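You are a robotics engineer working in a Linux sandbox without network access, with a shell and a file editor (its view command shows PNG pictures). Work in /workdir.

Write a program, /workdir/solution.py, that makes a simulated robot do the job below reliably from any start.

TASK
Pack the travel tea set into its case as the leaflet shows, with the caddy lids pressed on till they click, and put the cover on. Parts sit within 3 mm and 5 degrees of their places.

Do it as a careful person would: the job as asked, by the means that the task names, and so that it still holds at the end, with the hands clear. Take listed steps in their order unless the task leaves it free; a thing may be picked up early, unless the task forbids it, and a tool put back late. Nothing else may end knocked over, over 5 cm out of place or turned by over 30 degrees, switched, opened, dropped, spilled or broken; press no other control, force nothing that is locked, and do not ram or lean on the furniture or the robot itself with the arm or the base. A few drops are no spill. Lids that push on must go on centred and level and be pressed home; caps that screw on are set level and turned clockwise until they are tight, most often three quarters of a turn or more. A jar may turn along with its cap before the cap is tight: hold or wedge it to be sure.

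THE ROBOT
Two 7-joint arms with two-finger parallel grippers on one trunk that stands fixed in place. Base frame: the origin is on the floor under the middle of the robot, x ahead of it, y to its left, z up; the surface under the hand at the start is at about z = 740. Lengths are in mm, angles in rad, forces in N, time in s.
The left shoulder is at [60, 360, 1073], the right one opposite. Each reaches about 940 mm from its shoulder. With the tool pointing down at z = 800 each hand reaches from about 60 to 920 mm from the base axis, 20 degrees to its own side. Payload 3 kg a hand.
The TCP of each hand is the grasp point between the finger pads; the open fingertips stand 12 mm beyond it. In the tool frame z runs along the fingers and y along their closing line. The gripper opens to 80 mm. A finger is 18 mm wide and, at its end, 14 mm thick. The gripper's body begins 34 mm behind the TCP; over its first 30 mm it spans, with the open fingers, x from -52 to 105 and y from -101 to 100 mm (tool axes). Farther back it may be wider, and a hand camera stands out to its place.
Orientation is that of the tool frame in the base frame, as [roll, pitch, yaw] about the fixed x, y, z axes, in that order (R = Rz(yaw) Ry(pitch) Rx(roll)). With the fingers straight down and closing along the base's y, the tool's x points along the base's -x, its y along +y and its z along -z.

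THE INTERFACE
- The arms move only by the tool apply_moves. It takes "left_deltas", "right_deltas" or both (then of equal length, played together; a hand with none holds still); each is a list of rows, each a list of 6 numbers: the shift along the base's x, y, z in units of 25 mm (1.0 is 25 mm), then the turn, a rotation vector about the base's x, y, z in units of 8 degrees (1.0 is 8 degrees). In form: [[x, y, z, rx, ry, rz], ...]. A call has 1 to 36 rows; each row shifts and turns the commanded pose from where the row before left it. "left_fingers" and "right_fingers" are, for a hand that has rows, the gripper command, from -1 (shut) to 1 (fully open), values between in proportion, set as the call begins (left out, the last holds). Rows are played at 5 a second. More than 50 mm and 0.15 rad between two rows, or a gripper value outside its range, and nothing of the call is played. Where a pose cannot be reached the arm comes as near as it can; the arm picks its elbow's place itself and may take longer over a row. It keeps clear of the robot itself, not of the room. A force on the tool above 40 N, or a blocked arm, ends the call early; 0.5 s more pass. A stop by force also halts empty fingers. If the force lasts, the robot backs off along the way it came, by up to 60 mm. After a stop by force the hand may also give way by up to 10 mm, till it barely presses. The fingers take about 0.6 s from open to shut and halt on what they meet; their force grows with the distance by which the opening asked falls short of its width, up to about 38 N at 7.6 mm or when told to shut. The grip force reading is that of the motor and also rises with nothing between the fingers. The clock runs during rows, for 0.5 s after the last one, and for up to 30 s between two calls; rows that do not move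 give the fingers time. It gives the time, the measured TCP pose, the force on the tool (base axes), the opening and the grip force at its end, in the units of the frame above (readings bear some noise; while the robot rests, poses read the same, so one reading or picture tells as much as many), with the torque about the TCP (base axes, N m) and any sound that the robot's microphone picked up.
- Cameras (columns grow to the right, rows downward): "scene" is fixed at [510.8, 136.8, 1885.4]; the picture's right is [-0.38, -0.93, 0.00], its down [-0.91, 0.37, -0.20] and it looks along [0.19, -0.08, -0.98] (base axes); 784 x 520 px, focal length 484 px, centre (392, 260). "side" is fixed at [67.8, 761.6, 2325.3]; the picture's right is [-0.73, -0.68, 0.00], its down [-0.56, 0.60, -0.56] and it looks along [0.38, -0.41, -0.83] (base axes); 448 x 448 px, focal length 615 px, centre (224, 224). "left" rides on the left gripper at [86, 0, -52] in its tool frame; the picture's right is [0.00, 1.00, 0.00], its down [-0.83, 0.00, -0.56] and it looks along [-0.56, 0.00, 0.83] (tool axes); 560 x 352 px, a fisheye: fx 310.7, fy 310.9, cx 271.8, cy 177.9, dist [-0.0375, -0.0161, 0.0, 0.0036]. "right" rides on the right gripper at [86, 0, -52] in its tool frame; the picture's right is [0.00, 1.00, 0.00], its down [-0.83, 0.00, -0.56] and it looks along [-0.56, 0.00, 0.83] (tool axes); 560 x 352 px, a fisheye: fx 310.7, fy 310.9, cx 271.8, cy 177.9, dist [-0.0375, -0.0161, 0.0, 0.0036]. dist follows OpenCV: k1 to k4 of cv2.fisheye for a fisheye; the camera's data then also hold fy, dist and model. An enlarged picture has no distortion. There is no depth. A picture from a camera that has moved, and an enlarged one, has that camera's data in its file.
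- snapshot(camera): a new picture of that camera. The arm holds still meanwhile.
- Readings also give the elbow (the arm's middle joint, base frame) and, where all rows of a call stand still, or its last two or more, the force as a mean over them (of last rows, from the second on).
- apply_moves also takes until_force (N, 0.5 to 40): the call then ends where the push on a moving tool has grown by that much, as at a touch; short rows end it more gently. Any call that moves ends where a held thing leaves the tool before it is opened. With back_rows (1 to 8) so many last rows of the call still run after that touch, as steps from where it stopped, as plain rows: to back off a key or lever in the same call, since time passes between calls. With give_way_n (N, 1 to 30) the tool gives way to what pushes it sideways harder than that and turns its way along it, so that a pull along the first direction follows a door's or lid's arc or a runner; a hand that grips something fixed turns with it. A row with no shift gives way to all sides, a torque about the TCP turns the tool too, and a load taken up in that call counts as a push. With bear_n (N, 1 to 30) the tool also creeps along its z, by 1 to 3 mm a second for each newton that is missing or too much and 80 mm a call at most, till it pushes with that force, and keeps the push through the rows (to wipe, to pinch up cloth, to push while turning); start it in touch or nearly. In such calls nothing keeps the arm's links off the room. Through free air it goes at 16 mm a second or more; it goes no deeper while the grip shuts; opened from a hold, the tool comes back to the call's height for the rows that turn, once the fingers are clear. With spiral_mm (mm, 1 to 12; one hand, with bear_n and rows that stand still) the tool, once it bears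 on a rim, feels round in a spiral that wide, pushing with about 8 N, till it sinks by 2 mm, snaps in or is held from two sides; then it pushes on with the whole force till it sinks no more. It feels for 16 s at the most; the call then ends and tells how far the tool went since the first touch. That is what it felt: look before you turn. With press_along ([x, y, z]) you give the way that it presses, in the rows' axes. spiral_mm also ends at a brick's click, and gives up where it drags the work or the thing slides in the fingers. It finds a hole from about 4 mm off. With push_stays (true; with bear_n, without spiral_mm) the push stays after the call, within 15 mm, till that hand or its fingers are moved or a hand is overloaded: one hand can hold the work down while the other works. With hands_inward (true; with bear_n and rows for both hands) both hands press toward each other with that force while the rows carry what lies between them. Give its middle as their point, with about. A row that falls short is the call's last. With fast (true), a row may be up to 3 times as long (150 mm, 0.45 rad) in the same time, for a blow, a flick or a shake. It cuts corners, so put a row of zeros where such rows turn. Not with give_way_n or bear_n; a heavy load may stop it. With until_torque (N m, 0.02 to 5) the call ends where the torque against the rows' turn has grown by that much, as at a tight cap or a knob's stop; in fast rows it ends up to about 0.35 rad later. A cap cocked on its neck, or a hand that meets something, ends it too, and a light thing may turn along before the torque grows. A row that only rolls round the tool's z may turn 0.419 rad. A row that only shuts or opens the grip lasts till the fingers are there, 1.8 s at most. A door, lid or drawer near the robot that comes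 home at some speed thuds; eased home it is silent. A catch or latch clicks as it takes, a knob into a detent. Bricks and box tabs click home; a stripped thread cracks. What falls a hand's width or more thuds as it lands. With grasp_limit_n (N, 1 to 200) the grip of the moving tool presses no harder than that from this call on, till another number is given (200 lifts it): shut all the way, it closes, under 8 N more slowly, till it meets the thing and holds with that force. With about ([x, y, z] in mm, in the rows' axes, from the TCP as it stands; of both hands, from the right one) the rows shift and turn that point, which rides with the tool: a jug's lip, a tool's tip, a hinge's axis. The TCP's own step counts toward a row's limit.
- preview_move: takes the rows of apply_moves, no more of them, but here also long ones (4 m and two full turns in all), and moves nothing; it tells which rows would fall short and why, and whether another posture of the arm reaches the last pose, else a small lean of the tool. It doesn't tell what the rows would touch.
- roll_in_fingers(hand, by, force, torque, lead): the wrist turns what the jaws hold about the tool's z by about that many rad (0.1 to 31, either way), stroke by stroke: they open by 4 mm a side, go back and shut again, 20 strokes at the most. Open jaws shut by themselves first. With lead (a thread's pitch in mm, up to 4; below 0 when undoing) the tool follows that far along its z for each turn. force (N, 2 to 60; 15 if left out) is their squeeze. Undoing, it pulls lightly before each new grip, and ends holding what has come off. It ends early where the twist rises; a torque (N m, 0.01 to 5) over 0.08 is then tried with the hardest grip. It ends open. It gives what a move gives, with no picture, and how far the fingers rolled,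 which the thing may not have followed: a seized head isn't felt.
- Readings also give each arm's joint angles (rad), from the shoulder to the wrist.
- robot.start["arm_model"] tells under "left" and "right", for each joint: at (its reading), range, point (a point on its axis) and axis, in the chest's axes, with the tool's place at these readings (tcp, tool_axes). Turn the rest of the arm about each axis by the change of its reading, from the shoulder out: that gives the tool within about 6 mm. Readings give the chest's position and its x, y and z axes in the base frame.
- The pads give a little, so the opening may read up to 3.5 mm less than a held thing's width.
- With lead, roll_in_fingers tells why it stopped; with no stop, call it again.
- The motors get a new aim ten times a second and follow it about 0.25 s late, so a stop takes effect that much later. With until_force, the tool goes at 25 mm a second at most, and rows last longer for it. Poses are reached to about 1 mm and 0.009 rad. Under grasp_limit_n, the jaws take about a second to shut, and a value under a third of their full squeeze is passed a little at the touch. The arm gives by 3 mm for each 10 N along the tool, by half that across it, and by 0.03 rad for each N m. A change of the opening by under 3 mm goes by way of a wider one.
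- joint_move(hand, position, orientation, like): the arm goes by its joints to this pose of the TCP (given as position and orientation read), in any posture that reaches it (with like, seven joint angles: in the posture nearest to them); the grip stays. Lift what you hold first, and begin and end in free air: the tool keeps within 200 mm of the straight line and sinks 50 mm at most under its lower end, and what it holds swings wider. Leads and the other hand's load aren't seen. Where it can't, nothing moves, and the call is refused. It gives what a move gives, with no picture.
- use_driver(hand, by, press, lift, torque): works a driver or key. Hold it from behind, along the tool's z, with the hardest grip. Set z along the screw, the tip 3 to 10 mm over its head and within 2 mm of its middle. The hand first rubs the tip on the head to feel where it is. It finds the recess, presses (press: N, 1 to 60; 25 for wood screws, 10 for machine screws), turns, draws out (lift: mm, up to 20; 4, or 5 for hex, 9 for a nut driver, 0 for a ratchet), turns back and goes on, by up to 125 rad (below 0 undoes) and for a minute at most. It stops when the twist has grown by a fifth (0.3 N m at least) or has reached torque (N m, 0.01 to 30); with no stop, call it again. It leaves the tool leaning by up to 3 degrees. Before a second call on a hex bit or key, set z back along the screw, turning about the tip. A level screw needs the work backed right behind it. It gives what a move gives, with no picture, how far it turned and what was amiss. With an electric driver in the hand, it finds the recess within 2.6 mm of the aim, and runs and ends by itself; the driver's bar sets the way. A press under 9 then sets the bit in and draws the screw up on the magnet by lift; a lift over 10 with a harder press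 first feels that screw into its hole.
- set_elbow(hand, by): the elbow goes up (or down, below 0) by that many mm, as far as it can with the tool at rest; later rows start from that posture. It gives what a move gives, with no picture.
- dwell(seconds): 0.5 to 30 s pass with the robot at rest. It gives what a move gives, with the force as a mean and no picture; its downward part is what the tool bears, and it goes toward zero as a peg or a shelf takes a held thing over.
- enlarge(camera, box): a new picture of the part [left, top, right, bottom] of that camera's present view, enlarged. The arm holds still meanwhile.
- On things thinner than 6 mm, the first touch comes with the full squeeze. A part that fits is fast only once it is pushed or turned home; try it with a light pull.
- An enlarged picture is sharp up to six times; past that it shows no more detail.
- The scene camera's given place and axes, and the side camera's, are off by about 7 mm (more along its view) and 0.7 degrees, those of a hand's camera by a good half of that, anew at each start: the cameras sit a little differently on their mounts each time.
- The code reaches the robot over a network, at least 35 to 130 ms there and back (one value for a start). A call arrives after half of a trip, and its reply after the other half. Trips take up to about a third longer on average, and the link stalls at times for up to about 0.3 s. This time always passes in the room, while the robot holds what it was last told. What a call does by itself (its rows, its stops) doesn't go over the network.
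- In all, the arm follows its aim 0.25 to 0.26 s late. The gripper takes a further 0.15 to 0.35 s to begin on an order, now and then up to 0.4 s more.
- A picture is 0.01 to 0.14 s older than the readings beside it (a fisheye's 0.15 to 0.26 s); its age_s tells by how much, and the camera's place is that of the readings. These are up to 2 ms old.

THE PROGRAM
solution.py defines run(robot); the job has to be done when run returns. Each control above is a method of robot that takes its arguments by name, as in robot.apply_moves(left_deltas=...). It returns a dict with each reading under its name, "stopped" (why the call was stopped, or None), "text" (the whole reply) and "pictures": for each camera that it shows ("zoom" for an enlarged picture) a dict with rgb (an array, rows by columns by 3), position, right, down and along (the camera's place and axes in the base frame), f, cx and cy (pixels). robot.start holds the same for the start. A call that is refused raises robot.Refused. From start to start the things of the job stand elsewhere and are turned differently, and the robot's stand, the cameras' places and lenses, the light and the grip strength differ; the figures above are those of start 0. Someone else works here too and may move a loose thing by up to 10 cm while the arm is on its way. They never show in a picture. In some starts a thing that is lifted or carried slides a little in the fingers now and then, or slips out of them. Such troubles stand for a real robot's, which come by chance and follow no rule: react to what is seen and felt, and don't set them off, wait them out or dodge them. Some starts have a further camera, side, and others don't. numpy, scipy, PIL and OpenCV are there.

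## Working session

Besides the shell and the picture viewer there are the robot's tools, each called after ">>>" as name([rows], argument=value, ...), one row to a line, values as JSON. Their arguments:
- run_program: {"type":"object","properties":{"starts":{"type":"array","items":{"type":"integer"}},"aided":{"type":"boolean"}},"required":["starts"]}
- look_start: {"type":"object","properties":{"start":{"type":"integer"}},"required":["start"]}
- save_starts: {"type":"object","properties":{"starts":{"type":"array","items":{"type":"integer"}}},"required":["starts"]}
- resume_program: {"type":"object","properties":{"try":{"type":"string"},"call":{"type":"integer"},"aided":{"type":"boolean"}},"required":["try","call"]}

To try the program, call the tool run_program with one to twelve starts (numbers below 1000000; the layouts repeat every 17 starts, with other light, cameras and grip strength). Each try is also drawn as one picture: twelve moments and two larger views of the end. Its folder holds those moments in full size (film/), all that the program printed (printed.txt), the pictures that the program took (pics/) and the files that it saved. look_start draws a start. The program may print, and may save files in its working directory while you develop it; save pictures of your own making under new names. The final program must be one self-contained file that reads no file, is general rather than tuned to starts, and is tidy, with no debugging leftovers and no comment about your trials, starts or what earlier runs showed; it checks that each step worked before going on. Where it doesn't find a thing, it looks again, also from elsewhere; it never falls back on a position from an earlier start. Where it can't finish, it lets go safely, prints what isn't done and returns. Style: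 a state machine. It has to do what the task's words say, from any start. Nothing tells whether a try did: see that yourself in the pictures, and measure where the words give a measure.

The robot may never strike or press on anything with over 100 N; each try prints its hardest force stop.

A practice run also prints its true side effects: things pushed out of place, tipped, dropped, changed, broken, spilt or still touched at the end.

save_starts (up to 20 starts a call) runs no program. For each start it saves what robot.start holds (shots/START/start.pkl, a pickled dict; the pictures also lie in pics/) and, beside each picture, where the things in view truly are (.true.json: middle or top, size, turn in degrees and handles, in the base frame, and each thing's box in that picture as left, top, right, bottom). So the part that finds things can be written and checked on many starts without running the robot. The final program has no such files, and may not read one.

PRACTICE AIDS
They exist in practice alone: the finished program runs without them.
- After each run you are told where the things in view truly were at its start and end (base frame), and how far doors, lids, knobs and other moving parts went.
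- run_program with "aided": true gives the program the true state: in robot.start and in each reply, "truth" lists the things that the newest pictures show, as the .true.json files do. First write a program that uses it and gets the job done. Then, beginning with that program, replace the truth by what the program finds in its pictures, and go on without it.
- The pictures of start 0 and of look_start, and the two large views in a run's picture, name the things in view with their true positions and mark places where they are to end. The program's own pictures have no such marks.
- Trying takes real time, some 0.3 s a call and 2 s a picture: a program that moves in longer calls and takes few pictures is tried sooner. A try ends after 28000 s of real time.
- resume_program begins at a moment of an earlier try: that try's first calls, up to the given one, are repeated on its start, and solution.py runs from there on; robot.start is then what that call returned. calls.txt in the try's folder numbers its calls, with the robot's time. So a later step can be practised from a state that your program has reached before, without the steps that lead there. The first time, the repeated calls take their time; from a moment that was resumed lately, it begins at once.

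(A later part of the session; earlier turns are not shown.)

>>> run_program(starts=[167,168,169,170,171,172,173,174,175,176,177,178])

```text
start 167: the program ran to its end; ended at 658 s after 337 calls; force stops 0; side effects: none; picture: runs/033_start167/film.png
truly, at the start (base frame, mm): tea case middle [727.0, -53.0, 758.0], turned -87.0 degrees; small teapot middle [944.0, -284.0, 765.0], turned -100.0 degrees; tall infuser middle [903.0, -480.0, 761.0], turned -113.0 degrees; small teapot lid middle [852.0, -243.0, 753.0], turned -78.0 degrees; tea pitcher middle [819.0, -337.0, 769.0], turned -90.0 degrees; shallow strainer middle [805.0, -435.0, 753.0], turned -97.0 degrees; tasting cup middle [668.0, 159.0, 756.0], turned -60.0 degrees; tasting cup middle [658.0, 248.0, 756.0], turned -63.0 degrees; tasting cup middle [661.0, 356.0, 756.0], turned -69.0 degrees; tasting cup middle [750.0, 170.0, 756.0], turned -82.0 degrees; tasting cup middle [773.0, 247.0, 756.0], turned -92.0 degrees; tasting cup middle [764.0, 347.0, 756.0], turned -107.0 degrees; red tea caddy middle [752.0, -240.0, 769.0], turned -79.0 degrees; blue tea caddy middle [750.0, -350.0, 769.0], turned -87.0 degrees; tea scoop middle [701.0, -488.0, 749.0], turned -23.0 degrees; case cover middle [925.0, 250.0, 799.0], turned -90.0 degrees
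truly, at the end (base frame, mm): tea case middle [727.0, -53.0, 758.0], turned -87.0 degrees; small teapot middle [774.0, 16.0, 783.0], turned -89.0 degrees; tall infuser middle [774.0, 15.0, 795.0], turned -73.0 degrees; small teapot lid middle [775.0, 14.0, 824.0], turned -53.0 degrees; tea pitcher middle [780.0, -84.0, 787.0], turned -87.0 degrees; shallow strainer middle [779.0, -84.0, 811.0], turned -71.0 degrees; tasting cup middle [667.0, 42.0, 774.0], turned -72.0 degrees; tasting cup middle [670.0, -25.0, 774.0], turned -83.0 degrees; tasting cup middle [668.0, 43.0, 783.0], turned -97.0 degrees; tasting cup middle [672.0, -89.0, 774.0], turned -161.0 degrees; tasting cup middle [672.0, -90.0, 783.0], turned -127.0 degrees; tasting cup middle [669.0, -25.0, 783.0], turned -142.0 degrees; red tea caddy middle [783.0, -155.0, 787.0], turned -75.0 degrees; blue tea caddy middle [683.0, -159.0, 787.0], turned -69.0 degrees; tea scoop middle [720.0, -23.0, 778.0], turned 93.0 degrees; case cover middle [727.0, -53.0, 825.0], turned -87.0 degrees
The tea set is packed and the cover is on.

start 168: the program ran to its end; ended at 661 s after 337 calls; force stops 0; side effects: none; picture: runs/033_start168/film.png
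truly, at the start (base frame, mm): tea case middle [787.0, -63.0, 758.0], turned -93.0 degrees; small teapot middle [935.0, -316.0, 765.0], turned -72.0 degrees; tall infuser middle [902.0, -451.0, 761.0], turned -57.0 degrees; small teapot lid middle [830.0, -270.0, 753.0], turned -92.0 degrees; tea pitcher middle [826.0, -363.0, 769.0], turned -93.0 degrees; shallow strainer middle [820.0, -469.0, 753.0], turned -79.0 degrees; tasting cup middle [631.0, 36.0, 756.0], turned -87.0 degrees; tasting cup middle [645.0, 201.0, 756.0], turned -118.0 degrees; tasting cup middle [670.0, 294.0, 756.0], turned -99.0 degrees; tasting cup middle [740.0, 143.0, 756.0], turned -73.0 degrees; tasting cup middle [753.0, 234.0, 756.0], turned -70.0 degrees; tasting cup middle [745.0, 318.0, 756.0], turned -82.0 degrees; red tea caddy middle [729.0, -273.0, 769.0], turned -98.0 degrees; blue tea caddy middle [739.0, -355.0, 769.0], turned -99.0 degrees; tea scoop middle [687.0, -433.0, 749.0], turned 15.0 degrees; case cover middle [913.0, 241.0, 799.0], turned -89.0 degrees
truly, at the end (base frame, mm): tea case middle [787.0, -63.0, 758.0], turned -93.0 degrees; small teapot middle [841.0, -1.0, 783.0], turned -91.0 degrees; tall infuser middle [841.0, 0.0, 795.0], turned -26.0 degrees; small teapot lid middle [841.0, -1.0, 824.0], turned -103.0 degrees; tea pitcher middle [835.0, -100.0, 787.0], turned -93.0 degrees; shallow strainer middle [834.0, -101.0, 811.0], turned -52.0 degrees; tasting cup middle [736.0, 38.0, 774.0], turned -83.0 degrees; tasting cup middle [729.0, -93.0, 774.0], turned -136.0 degrees; tasting cup middle [737.0, 37.0, 783.0], turned -117.0 degrees; tasting cup middle [734.0, -29.0, 774.0], turned -84.0 degrees; tasting cup middle [728.0, -94.0, 783.0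], turned -103.0 degrees; tasting cup middle [734.0, -29.0, 783.0], turned -116.0 degrees; red tea caddy middle [832.0, -168.0, 787.0], turned -93.0 degrees; blue tea caddy middle [732.0, -162.0, 787.0], turned -79.0 degrees; tea scoop middle [785.0, -33.0, 778.0], turned 87.0 degrees; case cover middle [786.0, -63.0, 825.0], turned -93.0 degrees
The tea set is packed and the cover is on.

start 169: the program ran to its end; ended at 779 s after 417 calls; force stops 0; side effects: none; picture: runs/033_start169/film.png
truly, at the start (base frame, mm): tea case middle [784.0, -54.0, 758.0], turned -94.0 degrees; small teapot middle [930.0, -287.0, 765.0], turned -66.0 degrees; tall infuser middle [917.0, -418.0, 761.0], turned -52.0 degrees; small teapot lid middle [813.0, -246.0, 753.0], turned -93.0 degrees; tea pitcher middle [812.0, -335.0, 769.0], turned -93.0 degrees; shallow strainer middle [830.0, -481.0, 753.0], turned -80.0 degrees; tasting cup middle [630.0, 118.0, 756.0], turned -88.0 degrees; tasting cup middle [674.0, 244.0, 756.0], turned -111.0 degrees; tasting cup middle [680.0, 331.0, 756.0], turned -89.0 degrees; tasting cup middle [703.0, 149.0, 756.0], turned -88.0 degrees; tasting cup middle [777.0, 172.0, 756.0], turned -95.0 degrees; tasting cup middle [762.0, 334.0, 756.0], turned -97.0 degrees; red tea caddy middle [732.0, -264.0, 769.0], turned -106.0 degrees; blue tea caddy middle [714.0, -338.0, 769.0], turned -90.0 degrees; tea scoop middle [686.0, -456.0, 749.0], turned -12.0 degrees; case cover middle [919.0, 260.0, 799.0], turned -90.0 degrees
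truly, at the end (base frame, mm): tea case middle [784.0, -54.0, 758.0], turned -94.0 degrees; small teapot middle [839.0, 9.0, 783.0], turned -94.0 degrees; tall infuser middle [839.0, 9.0, 795.0], turned -27.0 degrees; small teapot lid middle [839.0, 10.0, 824.0], turned -112.0 degrees; tea pitcher middle [831.0, -92.0, 787.0], turned -94.0 degrees; shallow strainer middle [831.0, -92.0, 811.0], turned -54.0 degrees; tasting cup middle [730.0, -19.0, 774.0], turned -88.0 degrees; tasting cup middle [725.0, -84.0, 774.0], turned -137.0 degrees; tasting cup middle [730.0, -18.0, 783.0], turned -116.0 degrees; tasting cup middle [734.0, 47.0, 774.0], turned -92.0 degrees; tasting cup middle [724.0, -85.0, 783.0], turned 88.0 degrees; tasting cup middle [734.0, 48.0, 783.0], turned -124.0 degrees; red tea caddy middle [825.0, -160.0, 787.0], turned -102.0 degrees; blue tea caddy middle [727.0, -153.0, 787.0], turned -71.0 degrees; tea scoop middle [781.0, -24.0, 778.0], turned -94.0 degrees; case cover middle [783.0, -55.0, 825.0], turned -94.0 degrees
carry: the left arm stopped in row 7 (left hand): the held thing left the tool; the commanded pose is now the measured one
The tea set is packed and the cover is on.

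start 170: the program ran to its end; ended at 714 s after 387 calls; force stops 0; side effects: none; picture: runs/033_start170/film.png
truly, at the start (base frame, mm): tea case middle [787.0, -55.0, 758.0], turned -91.0 degrees; small teapot middle [946.0, -303.0, 765.0], turned -47.0 degrees; tall infuser middle [937.0, -440.0, 761.0], turned -89.0 degrees; small teapot lid middle [812.0, -280.0, 753.0], turned -81.0 degrees; tea pitcher middle [818.0, -369.0, 769.0], turned -96.0 degrees; shallow strainer middle [794.0, -505.0, 753.0], turned -85.0 degrees; tasting cup middle [675.0, 156.0, 756.0], turned -106.0 degrees; tasting cup middle [667.0, 232.0, 756.0], turned -91.0 degrees; tasting cup middle [637.0, 335.0, 756.0], turned -119.0 degrees; tasting cup middle [771.0, 141.0, 756.0], turned -77.0 degrees; tasting cup middle [748.0, 249.0, 756.0], turned -73.0 degrees; tasting cup middle [757.0, 343.0, 756.0], turned -92.0 degrees; red tea caddy middle [637.0, -174.0, 769.0], turned -100.0 degrees; blue tea caddy middle [736.0, -296.0, 769.0], turned -114.0 degrees; tea scoop middle [682.0, -457.0, 749.0], turned 1.0 degrees; case cover middle [925.0, 250.0, 799.0], turned -90.0 degrees
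truly, at the end (base frame, mm): tea case middle [787.0, -55.0, 758.0], turned -91.0 degrees; small teapot middle [838.0, 10.0, 783.0], turned -91.0 degrees; tall infuser middle [837.0, 9.0, 795.0], turned -92.0 degrees; small teapot lid middle [838.0, 9.0, 824.0], turned -104.0 degrees; tea pitcher middle [836.0, -92.0, 787.0], turned -91.0 degrees; shallow strainer middle [835.0, -91.0, 811.0], turned -56.0 degrees; tasting cup middle [732.0, 43.0, 774.0], turned -107.0 degrees; tasting cup middle [731.0, -22.0, 774.0], turned -122.0 degrees; tasting cup middle [731.0, -23.0, 783.0], turned -143.0 degrees; tasting cup middle [730.0, -87.0, 783.0], turned -108.0 degrees; tasting cup middle [731.0, -87.0, 774.0], turned -142.0 degrees; tasting cup middle [733.0, 44.0, 783.0], turned -115.0 degrees; red tea caddy middle [834.0, -159.0, 787.0], turned -101.0 degrees; blue tea caddy middle [735.0, -158.0, 787.0], turned -100.0 degrees; tea scoop middle [783.0, -25.0, 778.0], turned 89.0 degrees; case cover middle [786.0, -55.0, 825.0], turned -91.0 degrees
approach: the cup is not where it was
The tea set is packed and the cover is on.

start 171: the program ran to its end; ended at 642 s after 348 calls; force stops 0; side effects: none; picture: runs/033_start171/film.png
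truly, at the start (base frame, mm): tea case middle [741.0, -70.0, 758.0], turned -90.0 degrees; small teapot middle [919.0, -213.0, 765.0], turned -64.0 degrees; tall infuser middle [903.0, -364.0, 761.0], turned -86.0 degrees; small teapot lid middle [825.0, -264.0, 753.0], turned -88.0 degrees; tea pitcher middle [821.0, -372.0, 769.0], turned -81.0 degrees; shallow strainer middle [884.0, -478.0, 753.0], turned -62.0 degrees; tasting cup middle [635.0, 171.0, 756.0], turned -90.0 degrees; tasting cup middle [663.0, 257.0, 756.0], turned -77.0 degrees; tasting cup middle [643.0, 348.0, 756.0], turned -111.0 degrees; tasting cup middle [753.0, 157.0, 756.0], turned -102.0 degrees; tasting cup middle [759.0, 231.0, 756.0], turned -95.0 degrees; tasting cup middle [761.0, 363.0, 756.0], turned -102.0 degrees; red tea caddy middle [743.0, -265.0, 769.0], turned -102.0 degrees; blue tea caddy middle [719.0, -330.0, 769.0], turned -86.0 degrees; tea scoop middle [732.0, -446.0, 749.0], turned 14.0 degrees; case cover middle [918.0, 298.0, 799.0], turned -92.0 degrees
truly, at the end (base frame, mm): tea case middle [741.0, -70.0, 758.0], turned -90.0 degrees; small teapot middle [792.0, -4.0, 783.0], turned -90.0 degrees; tall infuser middle [791.0, -3.0, 795.0], turned -51.0 degrees; small teapot lid middle [790.0, -4.0, 824.0], turned -73.0 degrees; tea pitcher middle [791.0, -103.0, 787.0], turned -89.0 degrees; shallow strainer middle [791.0, -104.0, 811.0], turned -32.0 degrees; tasting cup middle [685.0, 27.0, 774.0], turned -98.0 degrees; tasting cup middle [686.0, -103.0, 774.0], turned -108.0 degrees; tasting cup middle [685.0, 27.0, 783.0], turned -141.0 degrees; tasting cup middle [685.0, -39.0, 774.0], turned -177.0 degrees; tasting cup middle [686.0, -105.0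, 783.0], turned -125.0 degrees; tasting cup middle [686.0, -39.0, 783.0], turned -154.0 degrees; red tea caddy middle [791.0, -172.0, 787.0], turned -94.0 degrees; blue tea caddy middle [690.0, -174.0, 787.0], turned -71.0 degrees; tea scoop middle [737.0, -39.0, 778.0], turned 90.0 degrees; case cover middle [740.0, -70.0, 825.0], turned -90.0 degrees
The tea set is packed and the cover is on.

start 172: the program ran to its end; ended at 730 s after 401 calls; force stops 0; side effects: none; picture: runs/033_start172/film.png
truly, at the start (base frame, mm): tea case middle [770.0, -52.0, 758.0], turned -88.0 degrees; small teapot middle [939.0, -234.0, 765.0], turned -77.0 degrees; tall infuser middle [904.0, -394.0, 761.0], turned -112.0 degrees; small teapot lid middle [827.0, -248.0, 753.0], turned -79.0 degrees; tea pitcher middle [806.0, -341.0, 769.0], turned -95.0 degrees; shallow strainer middle [823.0, -443.0, 753.0], turned -78.0 degrees; tasting cup middle [640.0, 170.0, 756.0], turned -96.0 degrees; tasting cup middle [677.0, 242.0, 756.0], turned -93.0 degrees; tasting cup middle [675.0, 338.0, 756.0], turned -105.0 degrees; tasting cup middle [761.0, 174.0, 756.0], turned -80.0 degrees; tasting cup middle [765.0, 255.0, 756.0], turned -89.0 degrees; tasting cup middle [753.0, 327.0, 756.0], turned -93.0 degrees; red tea caddy middle [717.0, -264.0, 769.0], turned -105.0 degrees; blue tea caddy middle [717.0, -356.0, 769.0], turned -93.0 degrees; tea scoop middle [705.0, -460.0, 749.0], turned 23.0 degrees; case cover middle [912.0, 264.0, 799.0], turned -89.0 degrees
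truly, at the end (base frame, mm): tea case middle [769.0, -54.0, 758.0], turned -89.0 degrees; small teapot middle [817.0, 14.0, 783.0], turned -89.0 degrees; tall infuser middle [818.0, 13.0, 795.0], turned -81.0 degrees; small teapot lid middle [818.0, 13.0, 824.0], turned -78.0 degrees; tea pitcher middle [819.0, -88.0, 787.0], turned -90.0 degrees; shallow strainer middle [818.0, -88.0, 811.0], turned -54.0 degrees; tasting cup middle [710.0, 44.0, 774.0], turned -102.0 degrees; tasting cup middle [713.0, -22.0, 774.0], turned -115.0 degrees; tasting cup middle [712.0, -22.0, 783.0], turned -134.0 degrees; tasting cup middle [712.0, -88.0, 774.0], turned -177.0 degrees; tasting cup middle [713.0, -88.0, 783.0], turned -134.0 degrees; tasting cup middle [711.0, 44.0, 783.0], turned -114.0 degrees; red tea caddy middle [820.0, -156.0, 787.0], turned -97.0 degrees; blue tea caddy middle [721.0, -159.0, 787.0], turned -68.0 degrees; tea scoop middle [762.0, -24.0, 778.0], turned 91.0 degrees; case cover middle [768.0, -53.0, 825.0], turned -89.0 degrees
The tea set is packed and the cover is on.

start 173: the program ran to its end; ended at 734 s after 380 calls; force stops 0; side effects: none; picture: runs/033_start173/film.png
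truly, at the start (base frame, mm): tea case middle [768.0, -65.0, 758.0], turned -96.0 degrees; small teapot middle [955.0, -315.0, 765.0], turned -55.0 degrees; tall infuser middle [913.0, -472.0, 761.0], turned -73.0 degrees; small teapot lid middle [847.0, -285.0, 753.0], turned -96.0 degrees; tea pitcher middle [809.0, -369.0, 769.0], turned -107.0 degrees; shallow strainer middle [833.0, -465.0, 753.0], turned -88.0 degrees; tasting cup middle [652.0, 139.0, 756.0], turned -110.0 degrees; tasting cup middle [659.0, 250.0, 756.0], turned -91.0 degrees; tasting cup middle [672.0, 333.0, 756.0], turned -104.0 degrees; tasting cup middle [743.0, 160.0, 756.0], turned -85.0 degrees; tasting cup middle [760.0, 237.0, 756.0], turned -87.0 degrees; tasting cup middle [756.0, 328.0, 756.0], turned -110.0 degrees; red tea caddy middle [733.0, -258.0, 769.0], turned -98.0 degrees; blue tea caddy middle [730.0, -345.0, 769.0], turned -90.0 degrees; tea scoop middle [657.0, -444.0, 749.0], turned 19.0 degrees; case cover middle [925.0, 250.0, 799.0], turned -90.0 degrees
truly, at the end (base frame, mm): tea case middle [784.0, -73.0, 758.0], turned -98.0 degrees; small teapot middle [843.0, -14.0, 783.0], turned -98.0 degrees; tall infuser middle [843.0, -14.0, 795.0], turned -43.0 degrees; small teapot lid middle [842.0, -15.0, 824.0], turned -103.0 degrees; tea pitcher middle [829.0, -114.0, 787.0], turned -97.0 degrees; shallow strainer middle [829.0, -113.0, 811.0], turned -65.0 degrees; tasting cup middle [741.0, 32.0, 774.0], turned -118.0 degrees; tasting cup middle [724.0, -98.0, 774.0], turned -143.0 degrees; tasting cup middle [732.0, -33.0, 783.0], turned -135.0 degrees; tasting cup middle [733.0, -34.0, 774.0], turned -101.0 degrees; tasting cup middle [723.0,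 -98.0, 783.0], turned -118.0 degrees; tasting cup middle [741.0, 31.0, 783.0], turned -133.0 degrees; red tea caddy middle [819.0, -181.0, 787.0], turned -90.0 degrees; blue tea caddy middle [720.0, -167.0, 787.0], turned -76.0 degrees; tea scoop middle [784.0, -42.0, 778.0], turned 83.0 degrees; case cover middle [784.0, -72.0, 825.0], turned -98.0 degrees
calibrate: the cork is not where it was seen
The tea set is packed and the cover is on.

start 174: the program ran to its end; ended at 663 s after 349 calls; force stops 0; side effects: none; picture: runs/033_start174/film.png
truly, at the start (base frame, mm): tea case middle [785.0, -56.0, 758.0], turned -86.0 degrees; small teapot middle [922.0, -284.0, 765.0], turned -73.0 degrees; tall infuser middle [911.0, -405.0, 761.0], turned -117.0 degrees; small teapot lid middle [721.0, -254.0, 753.0], turned -77.0 degrees; tea pitcher middle [797.0, -353.0, 769.0], turned -95.0 degrees; shallow strainer middle [817.0, -497.0, 753.0], turned -61.0 degrees; tasting cup middle [628.0, 98.0, 756.0], turned -93.0 degrees; tasting cup middle [687.0, 192.0, 756.0], turned -84.0 degrees; tasting cup middle [675.0, 303.0, 756.0], turned -86.0 degrees; tasting cup middle [767.0, 167.0, 756.0], turned -97.0 degrees; tasting cup middle [771.0, 262.0, 756.0], turned -86.0 degrees; tasting cup middle [753.0, 353.0, 756.0], turned -76.0 degrees; red tea caddy middle [638.0, -214.0, 769.0], turned -100.0 degrees; blue tea caddy middle [716.0, -367.0, 769.0], turned -95.0 degrees; tea scoop middle [694.0, -484.0, 749.0], turned -9.0 degrees; case cover middle [925.0, 250.0, 799.0], turned -90.0 degrees
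truly, at the end (base frame, mm): tea case middle [785.0, -56.0, 758.0], turned -86.0 degrees; small teapot middle [829.0, 14.0, 783.0], turned -85.0 degrees; tall infuser middle [830.0, 14.0, 795.0], turned -85.0 degrees; small teapot lid middle [831.0, 15.0, 824.0], turned -111.0 degrees; tea pitcher middle [837.0, -85.0, 787.0], turned -86.0 degrees; shallow strainer middle [836.0, -85.0, 811.0], turned -34.0 degrees; tasting cup middle [722.0, 38.0, 774.0], turned -95.0 degrees; tasting cup middle [725.0, -28.0, 774.0], turned -110.0 degrees; tasting cup middle [722.0, 37.0, 783.0], turned -104.0 degrees; tasting cup middle [731.0, -95.0, 774.0], turned -175.0 degrees; tasting cup middle [732.0, -95.0, 783.0], turned -119.0 degrees; tasting cup middle [726.0, -29.0, 783.0], turned -109.0 degrees; red tea caddy middle [843.0, -155.0, 787.0], turned -103.0 degrees; blue tea caddy middle [743.0, -162.0, 787.0], turned -76.0 degrees; tea scoop middle [777.0, -25.0, 778.0], turned -86.0 degrees; case cover middle [785.0, -56.0, 825.0], turned -86.0 degrees
The tea set is packed and the cover is on.

start 175: the program ran to its end; ended at 808 s after 373 calls; force stops 0; side effects: none; picture: runs/033_start175/film.png
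truly, at the start (base frame, mm): tea case middle [771.0, -59.0, 758.0], turned -82.0 degrees; small teapot middle [950.0, -256.0, 765.0], turned -72.0 degrees; tall infuser middle [945.0, -415.0, 761.0], turned -71.0 degrees; small teapot lid middle [796.0, -273.0, 753.0], turned -89.0 degrees; tea pitcher middle [833.0, -365.0, 769.0], turned -111.0 degrees; shallow strainer middle [819.0, -460.0, 753.0], turned -61.0 degrees; tasting cup middle [640.0, 171.0, 756.0], turned -98.0 degrees; tasting cup middle [701.0, 247.0, 756.0], turned -87.0 degrees; tasting cup middle [626.0, 365.0, 756.0], turned -83.0 degrees; tasting cup middle [748.0, 167.0, 756.0], turned -106.0 degrees; tasting cup middle [771.0, 246.0, 756.0], turned -90.0 degrees; tasting cup middle [740.0, 346.0, 756.0], turned -65.0 degrees; red tea caddy middle [710.0, -275.0, 769.0], turned -90.0 degrees; blue tea caddy middle [744.0, -362.0, 769.0], turned -106.0 degrees; tea scoop middle [680.0, -469.0, 749.0], turned -21.0 degrees; case cover middle [912.0, 259.0, 799.0], turned -89.0 degrees
truly, at the end (base frame, mm): tea case middle [771.0, -59.0, 758.0], turned -82.0 degrees; small teapot middle [812.0, 14.0, 783.0], turned -82.0 degrees; tall infuser middle [812.0, 12.0, 795.0], turned -83.0 degrees; small teapot lid middle [812.0, 13.0, 824.0], turned -89.0 degrees; tea pitcher middle [826.0, -87.0, 787.0], turned -82.0 degrees; shallow strainer middle [826.0, -86.0, 811.0], turned -39.0 degrees; tasting cup middle [702.0, 30.0, 774.0], turned -105.0 degrees; tasting cup middle [711.0, -34.0, 774.0], turned -56.0 degrees; tasting cup middle [721.0, -101.0, 783.0], turned -112.0 degrees; tasting cup middle [711.0, -35.0, 783.0], turned -114.0 degrees; tasting cup middle [719.0, -100.0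, 774.0], turned 165.0 degrees; tasting cup middle [702.0, 31.0, 783.0], turned -95.0 degrees; red tea caddy middle [835.0, -155.0, 787.0], turned -82.0 degrees; blue tea caddy middle [735.0, -168.0, 787.0], turned -90.0 degrees; tea scoop middle [761.0, -29.0, 778.0], turned 98.0 degrees; case cover middle [770.0, -58.0, 825.0], turned -82.0 degrees
approach: the cup is not where it was
The tea set is packed and the cover is on.

start 176: the program ran to its end; ended at 884 s after 448 calls; force stops 0; side effects: none; picture: runs/033_start176/film.png
truly, at the start (base frame, mm): tea case middle [752.0, -69.0, 758.0], turned -95.0 degrees; small teapot middle [911.0, -231.0, 765.0], turned -95.0 degrees; tall infuser middle [920.0, -341.0, 761.0], turned -87.0 degrees; small teapot lid middle [827.0, -272.0, 753.0], turned -82.0 degrees; tea pitcher middle [815.0, -349.0, 769.0], turned -93.0 degrees; shallow strainer middle [872.0, -440.0, 753.0], turned -80.0 degrees; tasting cup middle [699.0, 165.0, 756.0], turned -87.0 degrees; tasting cup middle [647.0, 246.0, 756.0], turned -98.0 degrees; tasting cup middle [682.0, 332.0, 756.0], turned -74.0 degrees; tasting cup middle [780.0, 134.0, 756.0], turned -89.0 degrees; tasting cup middle [763.0, 243.0, 756.0], turned -87.0 degrees; tasting cup middle [767.0, 361.0, 756.0], turned -87.0 degrees; red tea caddy middle [753.0, -277.0, 769.0], turned -87.0 degrees; blue tea caddy middle [724.0, -368.0, 769.0], turned -102.0 degrees; tea scoop middle [663.0, -473.0, 749.0], turned 33.0 degrees; case cover middle [925.0, 250.0, 799.0], turned -90.0 degrees
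truly, at the end (base frame, mm): tea case middle [788.0, -63.0, 758.0], turned -89.0 degrees; small teapot middle [837.0, 5.0, 783.0], turned -89.0 degrees; tall infuser middle [920.0, -341.0, 761.0], turned -87.0 degrees; small teapot lid middle [828.0, -271.0, 753.0], turned -82.0 degrees; tea pitcher middle [838.0, -97.0, 787.0], turned -89.0 degrees; shallow strainer middle [948.0, -177.0, 760.0], turned -86.0 degrees; tasting cup middle [731.0, 33.0, 774.0], turned -93.0 degrees; tasting cup middle [734.0, -98.0, 774.0], turned -96.0 degrees; tasting cup middle [729.0, 33.0, 783.0], turned -100.0 degrees; tasting cup middle [732.0, -98.0, 783.0], turned -125.0 degrees; tasting cup middle [731.0, -32.0, 774.0], turned -108.0 degrees; tasting cup middle [731.0, -33.0, 783.0], turned -116.0 degrees; red tea caddy middle [840.0, -164.0, 787.0], turned -85.0 degrees; blue tea caddy middle [740.0, -167.0, 787.0], turned -86.0 degrees; tea scoop middle [782.0, -33.0, 778.0], turned 92.0 degrees; case cover middle [925.0, 250.0, 799.0], turned -90.0 degrees
calibrate: the cork is not where it was seen
carry: the right arm stopped in row 17 (right hand): the held thing left the tool; the commanded pose is now the measured one
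choose: no way to take the strainer
choose: no way to take the strainer
choose: no way to take the strainer
choose: no way to take the strainer
choose: no way to take the strainer
choose: no way to take the strainer
choose: no way to take the strainer
Not done: strainer, infuser, teapot lid, cover

start 177: the program ran to its end; ended at 753 s after 417 calls; force stops 0; side effects: none; picture: runs/033_start177/film.png
truly, at the start (base frame, mm): tea case middle [774.0, -58.0, 758.0], turned -98.0 degrees; small teapot middle [922.0, -302.0, 765.0], turned -82.0 degrees; tall infuser middle [941.0, -447.0, 761.0], turned -124.0 degrees; small teapot lid middle [837.0, -279.0, 753.0], turned -95.0 degrees; tea pitcher middle [813.0, -371.0, 769.0], turned -107.0 degrees; shallow strainer middle [833.0, -469.0, 753.0], turned -112.0 degrees; tasting cup middle [661.0, 155.0, 756.0], turned -81.0 degrees; tasting cup middle [667.0, 241.0, 756.0], turned -78.0 degrees; tasting cup middle [634.0, 348.0, 756.0], turned -74.0 degrees; tasting cup middle [744.0, 161.0, 756.0], turned -100.0 degrees; tasting cup middle [771.0, 242.0, 756.0], turned -87.0 degrees; tasting cup middle [756.0, 354.0, 756.0], turned -82.0 degrees; red tea caddy middle [622.0, -191.0, 769.0], turned -85.0 degrees; blue tea caddy middle [758.0, -297.0, 769.0], turned -79.0 degrees; tea scoop middle [678.0, -452.0, 749.0], turned 9.0 degrees; case cover middle [918.0, 271.0, 799.0], turned -90.0 degrees
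truly, at the end (base frame, mm): tea case middle [774.0, -58.0, 758.0], turned -98.0 degrees; small teapot middle [830.0, 1.0, 783.0], turned -97.0 degrees; tall infuser middle [831.0, 1.0, 795.0], turned -124.0 degrees; small teapot lid middle [832.0, 1.0, 824.0], turned -94.0 degrees; tea pitcher middle [819.0, -99.0, 787.0], turned -96.0 degrees; shallow strainer middle [819.0, -99.0, 811.0], turned -81.0 degrees; tasting cup middle [730.0, 47.0, 774.0], turned -88.0 degrees; tasting cup middle [714.0, -86.0, 774.0], turned -102.0 degrees; tasting cup middle [721.0, -19.0, 783.0], turned -103.0 degrees; tasting cup middle [723.0, -19.0, 774.0], turned -114.0 degrees; tasting cup middle [715.0, -86.0, 783.0], turned -124.0 degrees; tasting cup middle [731.0, 46.0, 783.0], turned -105.0 degrees; red tea caddy middle [809.0, -166.0, 787.0], turned -85.0 degrees; blue tea caddy middle [709.0, -154.0, 787.0], turned -64.0 degrees; tea scoop middle [773.0, -27.0, 778.0], turned 83.0 degrees; case cover middle [774.0, -58.0, 825.0], turned -97.0 degrees
approach: the cup is not where it was
The tea set is packed and the cover is on.

start 178: the program ran to its end; ended at 663 s after 323 calls; force stops 0; side effects: none; picture: runs/033_start178/film.png
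truly, at the start (base frame, mm): tea case middle [715.0, -61.0, 758.0], turned -86.0 degrees; small teapot middle [929.0, -281.0, 765.0], turned -74.0 degrees; tall infuser middle [939.0, -466.0, 761.0], turned -116.0 degrees; small teapot lid middle [813.0, -254.0, 753.0], turned -90.0 degrees; tea pitcher middle [817.0, -346.0, 769.0], turned -75.0 degrees; shallow strainer middle [838.0, -444.0, 753.0], turned -106.0 degrees; tasting cup middle [647.0, 145.0, 756.0], turned -89.0 degrees; tasting cup middle [675.0, 244.0, 756.0], turned -78.0 degrees; tasting cup middle [630.0, 350.0, 756.0], turned -100.0 degrees; tasting cup middle [731.0, 156.0, 756.0], turned -79.0 degrees; tasting cup middle [752.0, 242.0, 756.0], turned -90.0 degrees; tasting cup middle [733.0, 335.0, 756.0], turned -106.0 degrees; red tea caddy middle [739.0, -282.0, 769.0], turned -98.0 degrees; blue tea caddy middle [744.0, -387.0, 769.0], turned -89.0 degrees; tea scoop middle [681.0, -474.0, 749.0], turned 38.0 degrees; case cover middle [912.0, 257.0, 799.0], turned -89.0 degrees
truly, at the end (base frame, mm): tea case middle [715.0, -61.0, 758.0], turned -86.0 degrees; small teapot middle [760.0, 9.0, 783.0], turned -85.0 degrees; tall infuser middle [761.0, 8.0, 795.0], turned -143.0 degrees; small teapot lid middle [760.0, 8.0, 824.0], turned -71.0 degrees; tea pitcher middle [767.0, -91.0, 787.0], turned -85.0 degrees; shallow strainer middle [767.0, -92.0, 811.0], turned -80.0 degrees; tasting cup middle [657.0, -34.0, 774.0], turned -100.0 degrees; tasting cup middle [661.0, -100.0, 774.0], turned -127.0 degrees; tasting cup middle [656.0, -33.0, 783.0], turned -134.0 degrees; tasting cup middle [652.0, 33.0, 774.0], turned -90.0 degrees; tasting cup middle [661.0, -100.0,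 783.0], turned -131.0 degrees; tasting cup middle [651.0, 33.0, 783.0], turned -132.0 degrees; red tea caddy middle [772.0, -162.0, 787.0], turned -86.0 degrees; blue tea caddy middle [671.0, -168.0, 787.0], turned -70.0 degrees; tea scoop middle [708.0, -32.0, 778.0], turned 94.0 degrees; case cover middle [714.0, -62.0, 825.0], turned -86.0 degrees
The tea set is packed and the cover is on.
```

```bash
cd /workdir && ls && wc -l solution.py src/*.py && cat src/*.py | diff - solution.py && echo same && ls runs | tail -15 && cat runs/033_start176/printed.txt && ls runs/033_start176
```

```text
__pycache__
dev
mk.sh
pics
runs
shots
solution.py
src
src_018
src_021
src_024
src_025
src_028
src_029
src_031
src_033
start0
tmp
  2306 solution.py
   471 src/a_shapes.py
   308 src/b_vision.py
   243 src/c_search.py
   260 src/d_robot.py
   258 src/e_plan.py
   766 src/f_job.py
  4612 total
same
032_start164
032_start165
032_start166
033_start167
033_start168
033_start169
033_start170
033_start171
033_start172
033_start173
033_start174
033_start175
033_start176
033_start177
033_start178
calibrate: the cork is not where it was seen
carry: the right arm stopped in row 17 (right hand): the held thing left the tool; the commanded pose is now the measured one
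choose: no way to take the strainer
choose: no way to take the strainer
choose: no way to take the strainer
choose: no way to take the strainer
choose: no way to take the strainer
choose: no way to take the strainer
choose: no way to take the strainer
Not done: strainer, infuser, teapot lid, cover
calls.txt
film
film.png
pics
printed.txt
solution.py
```

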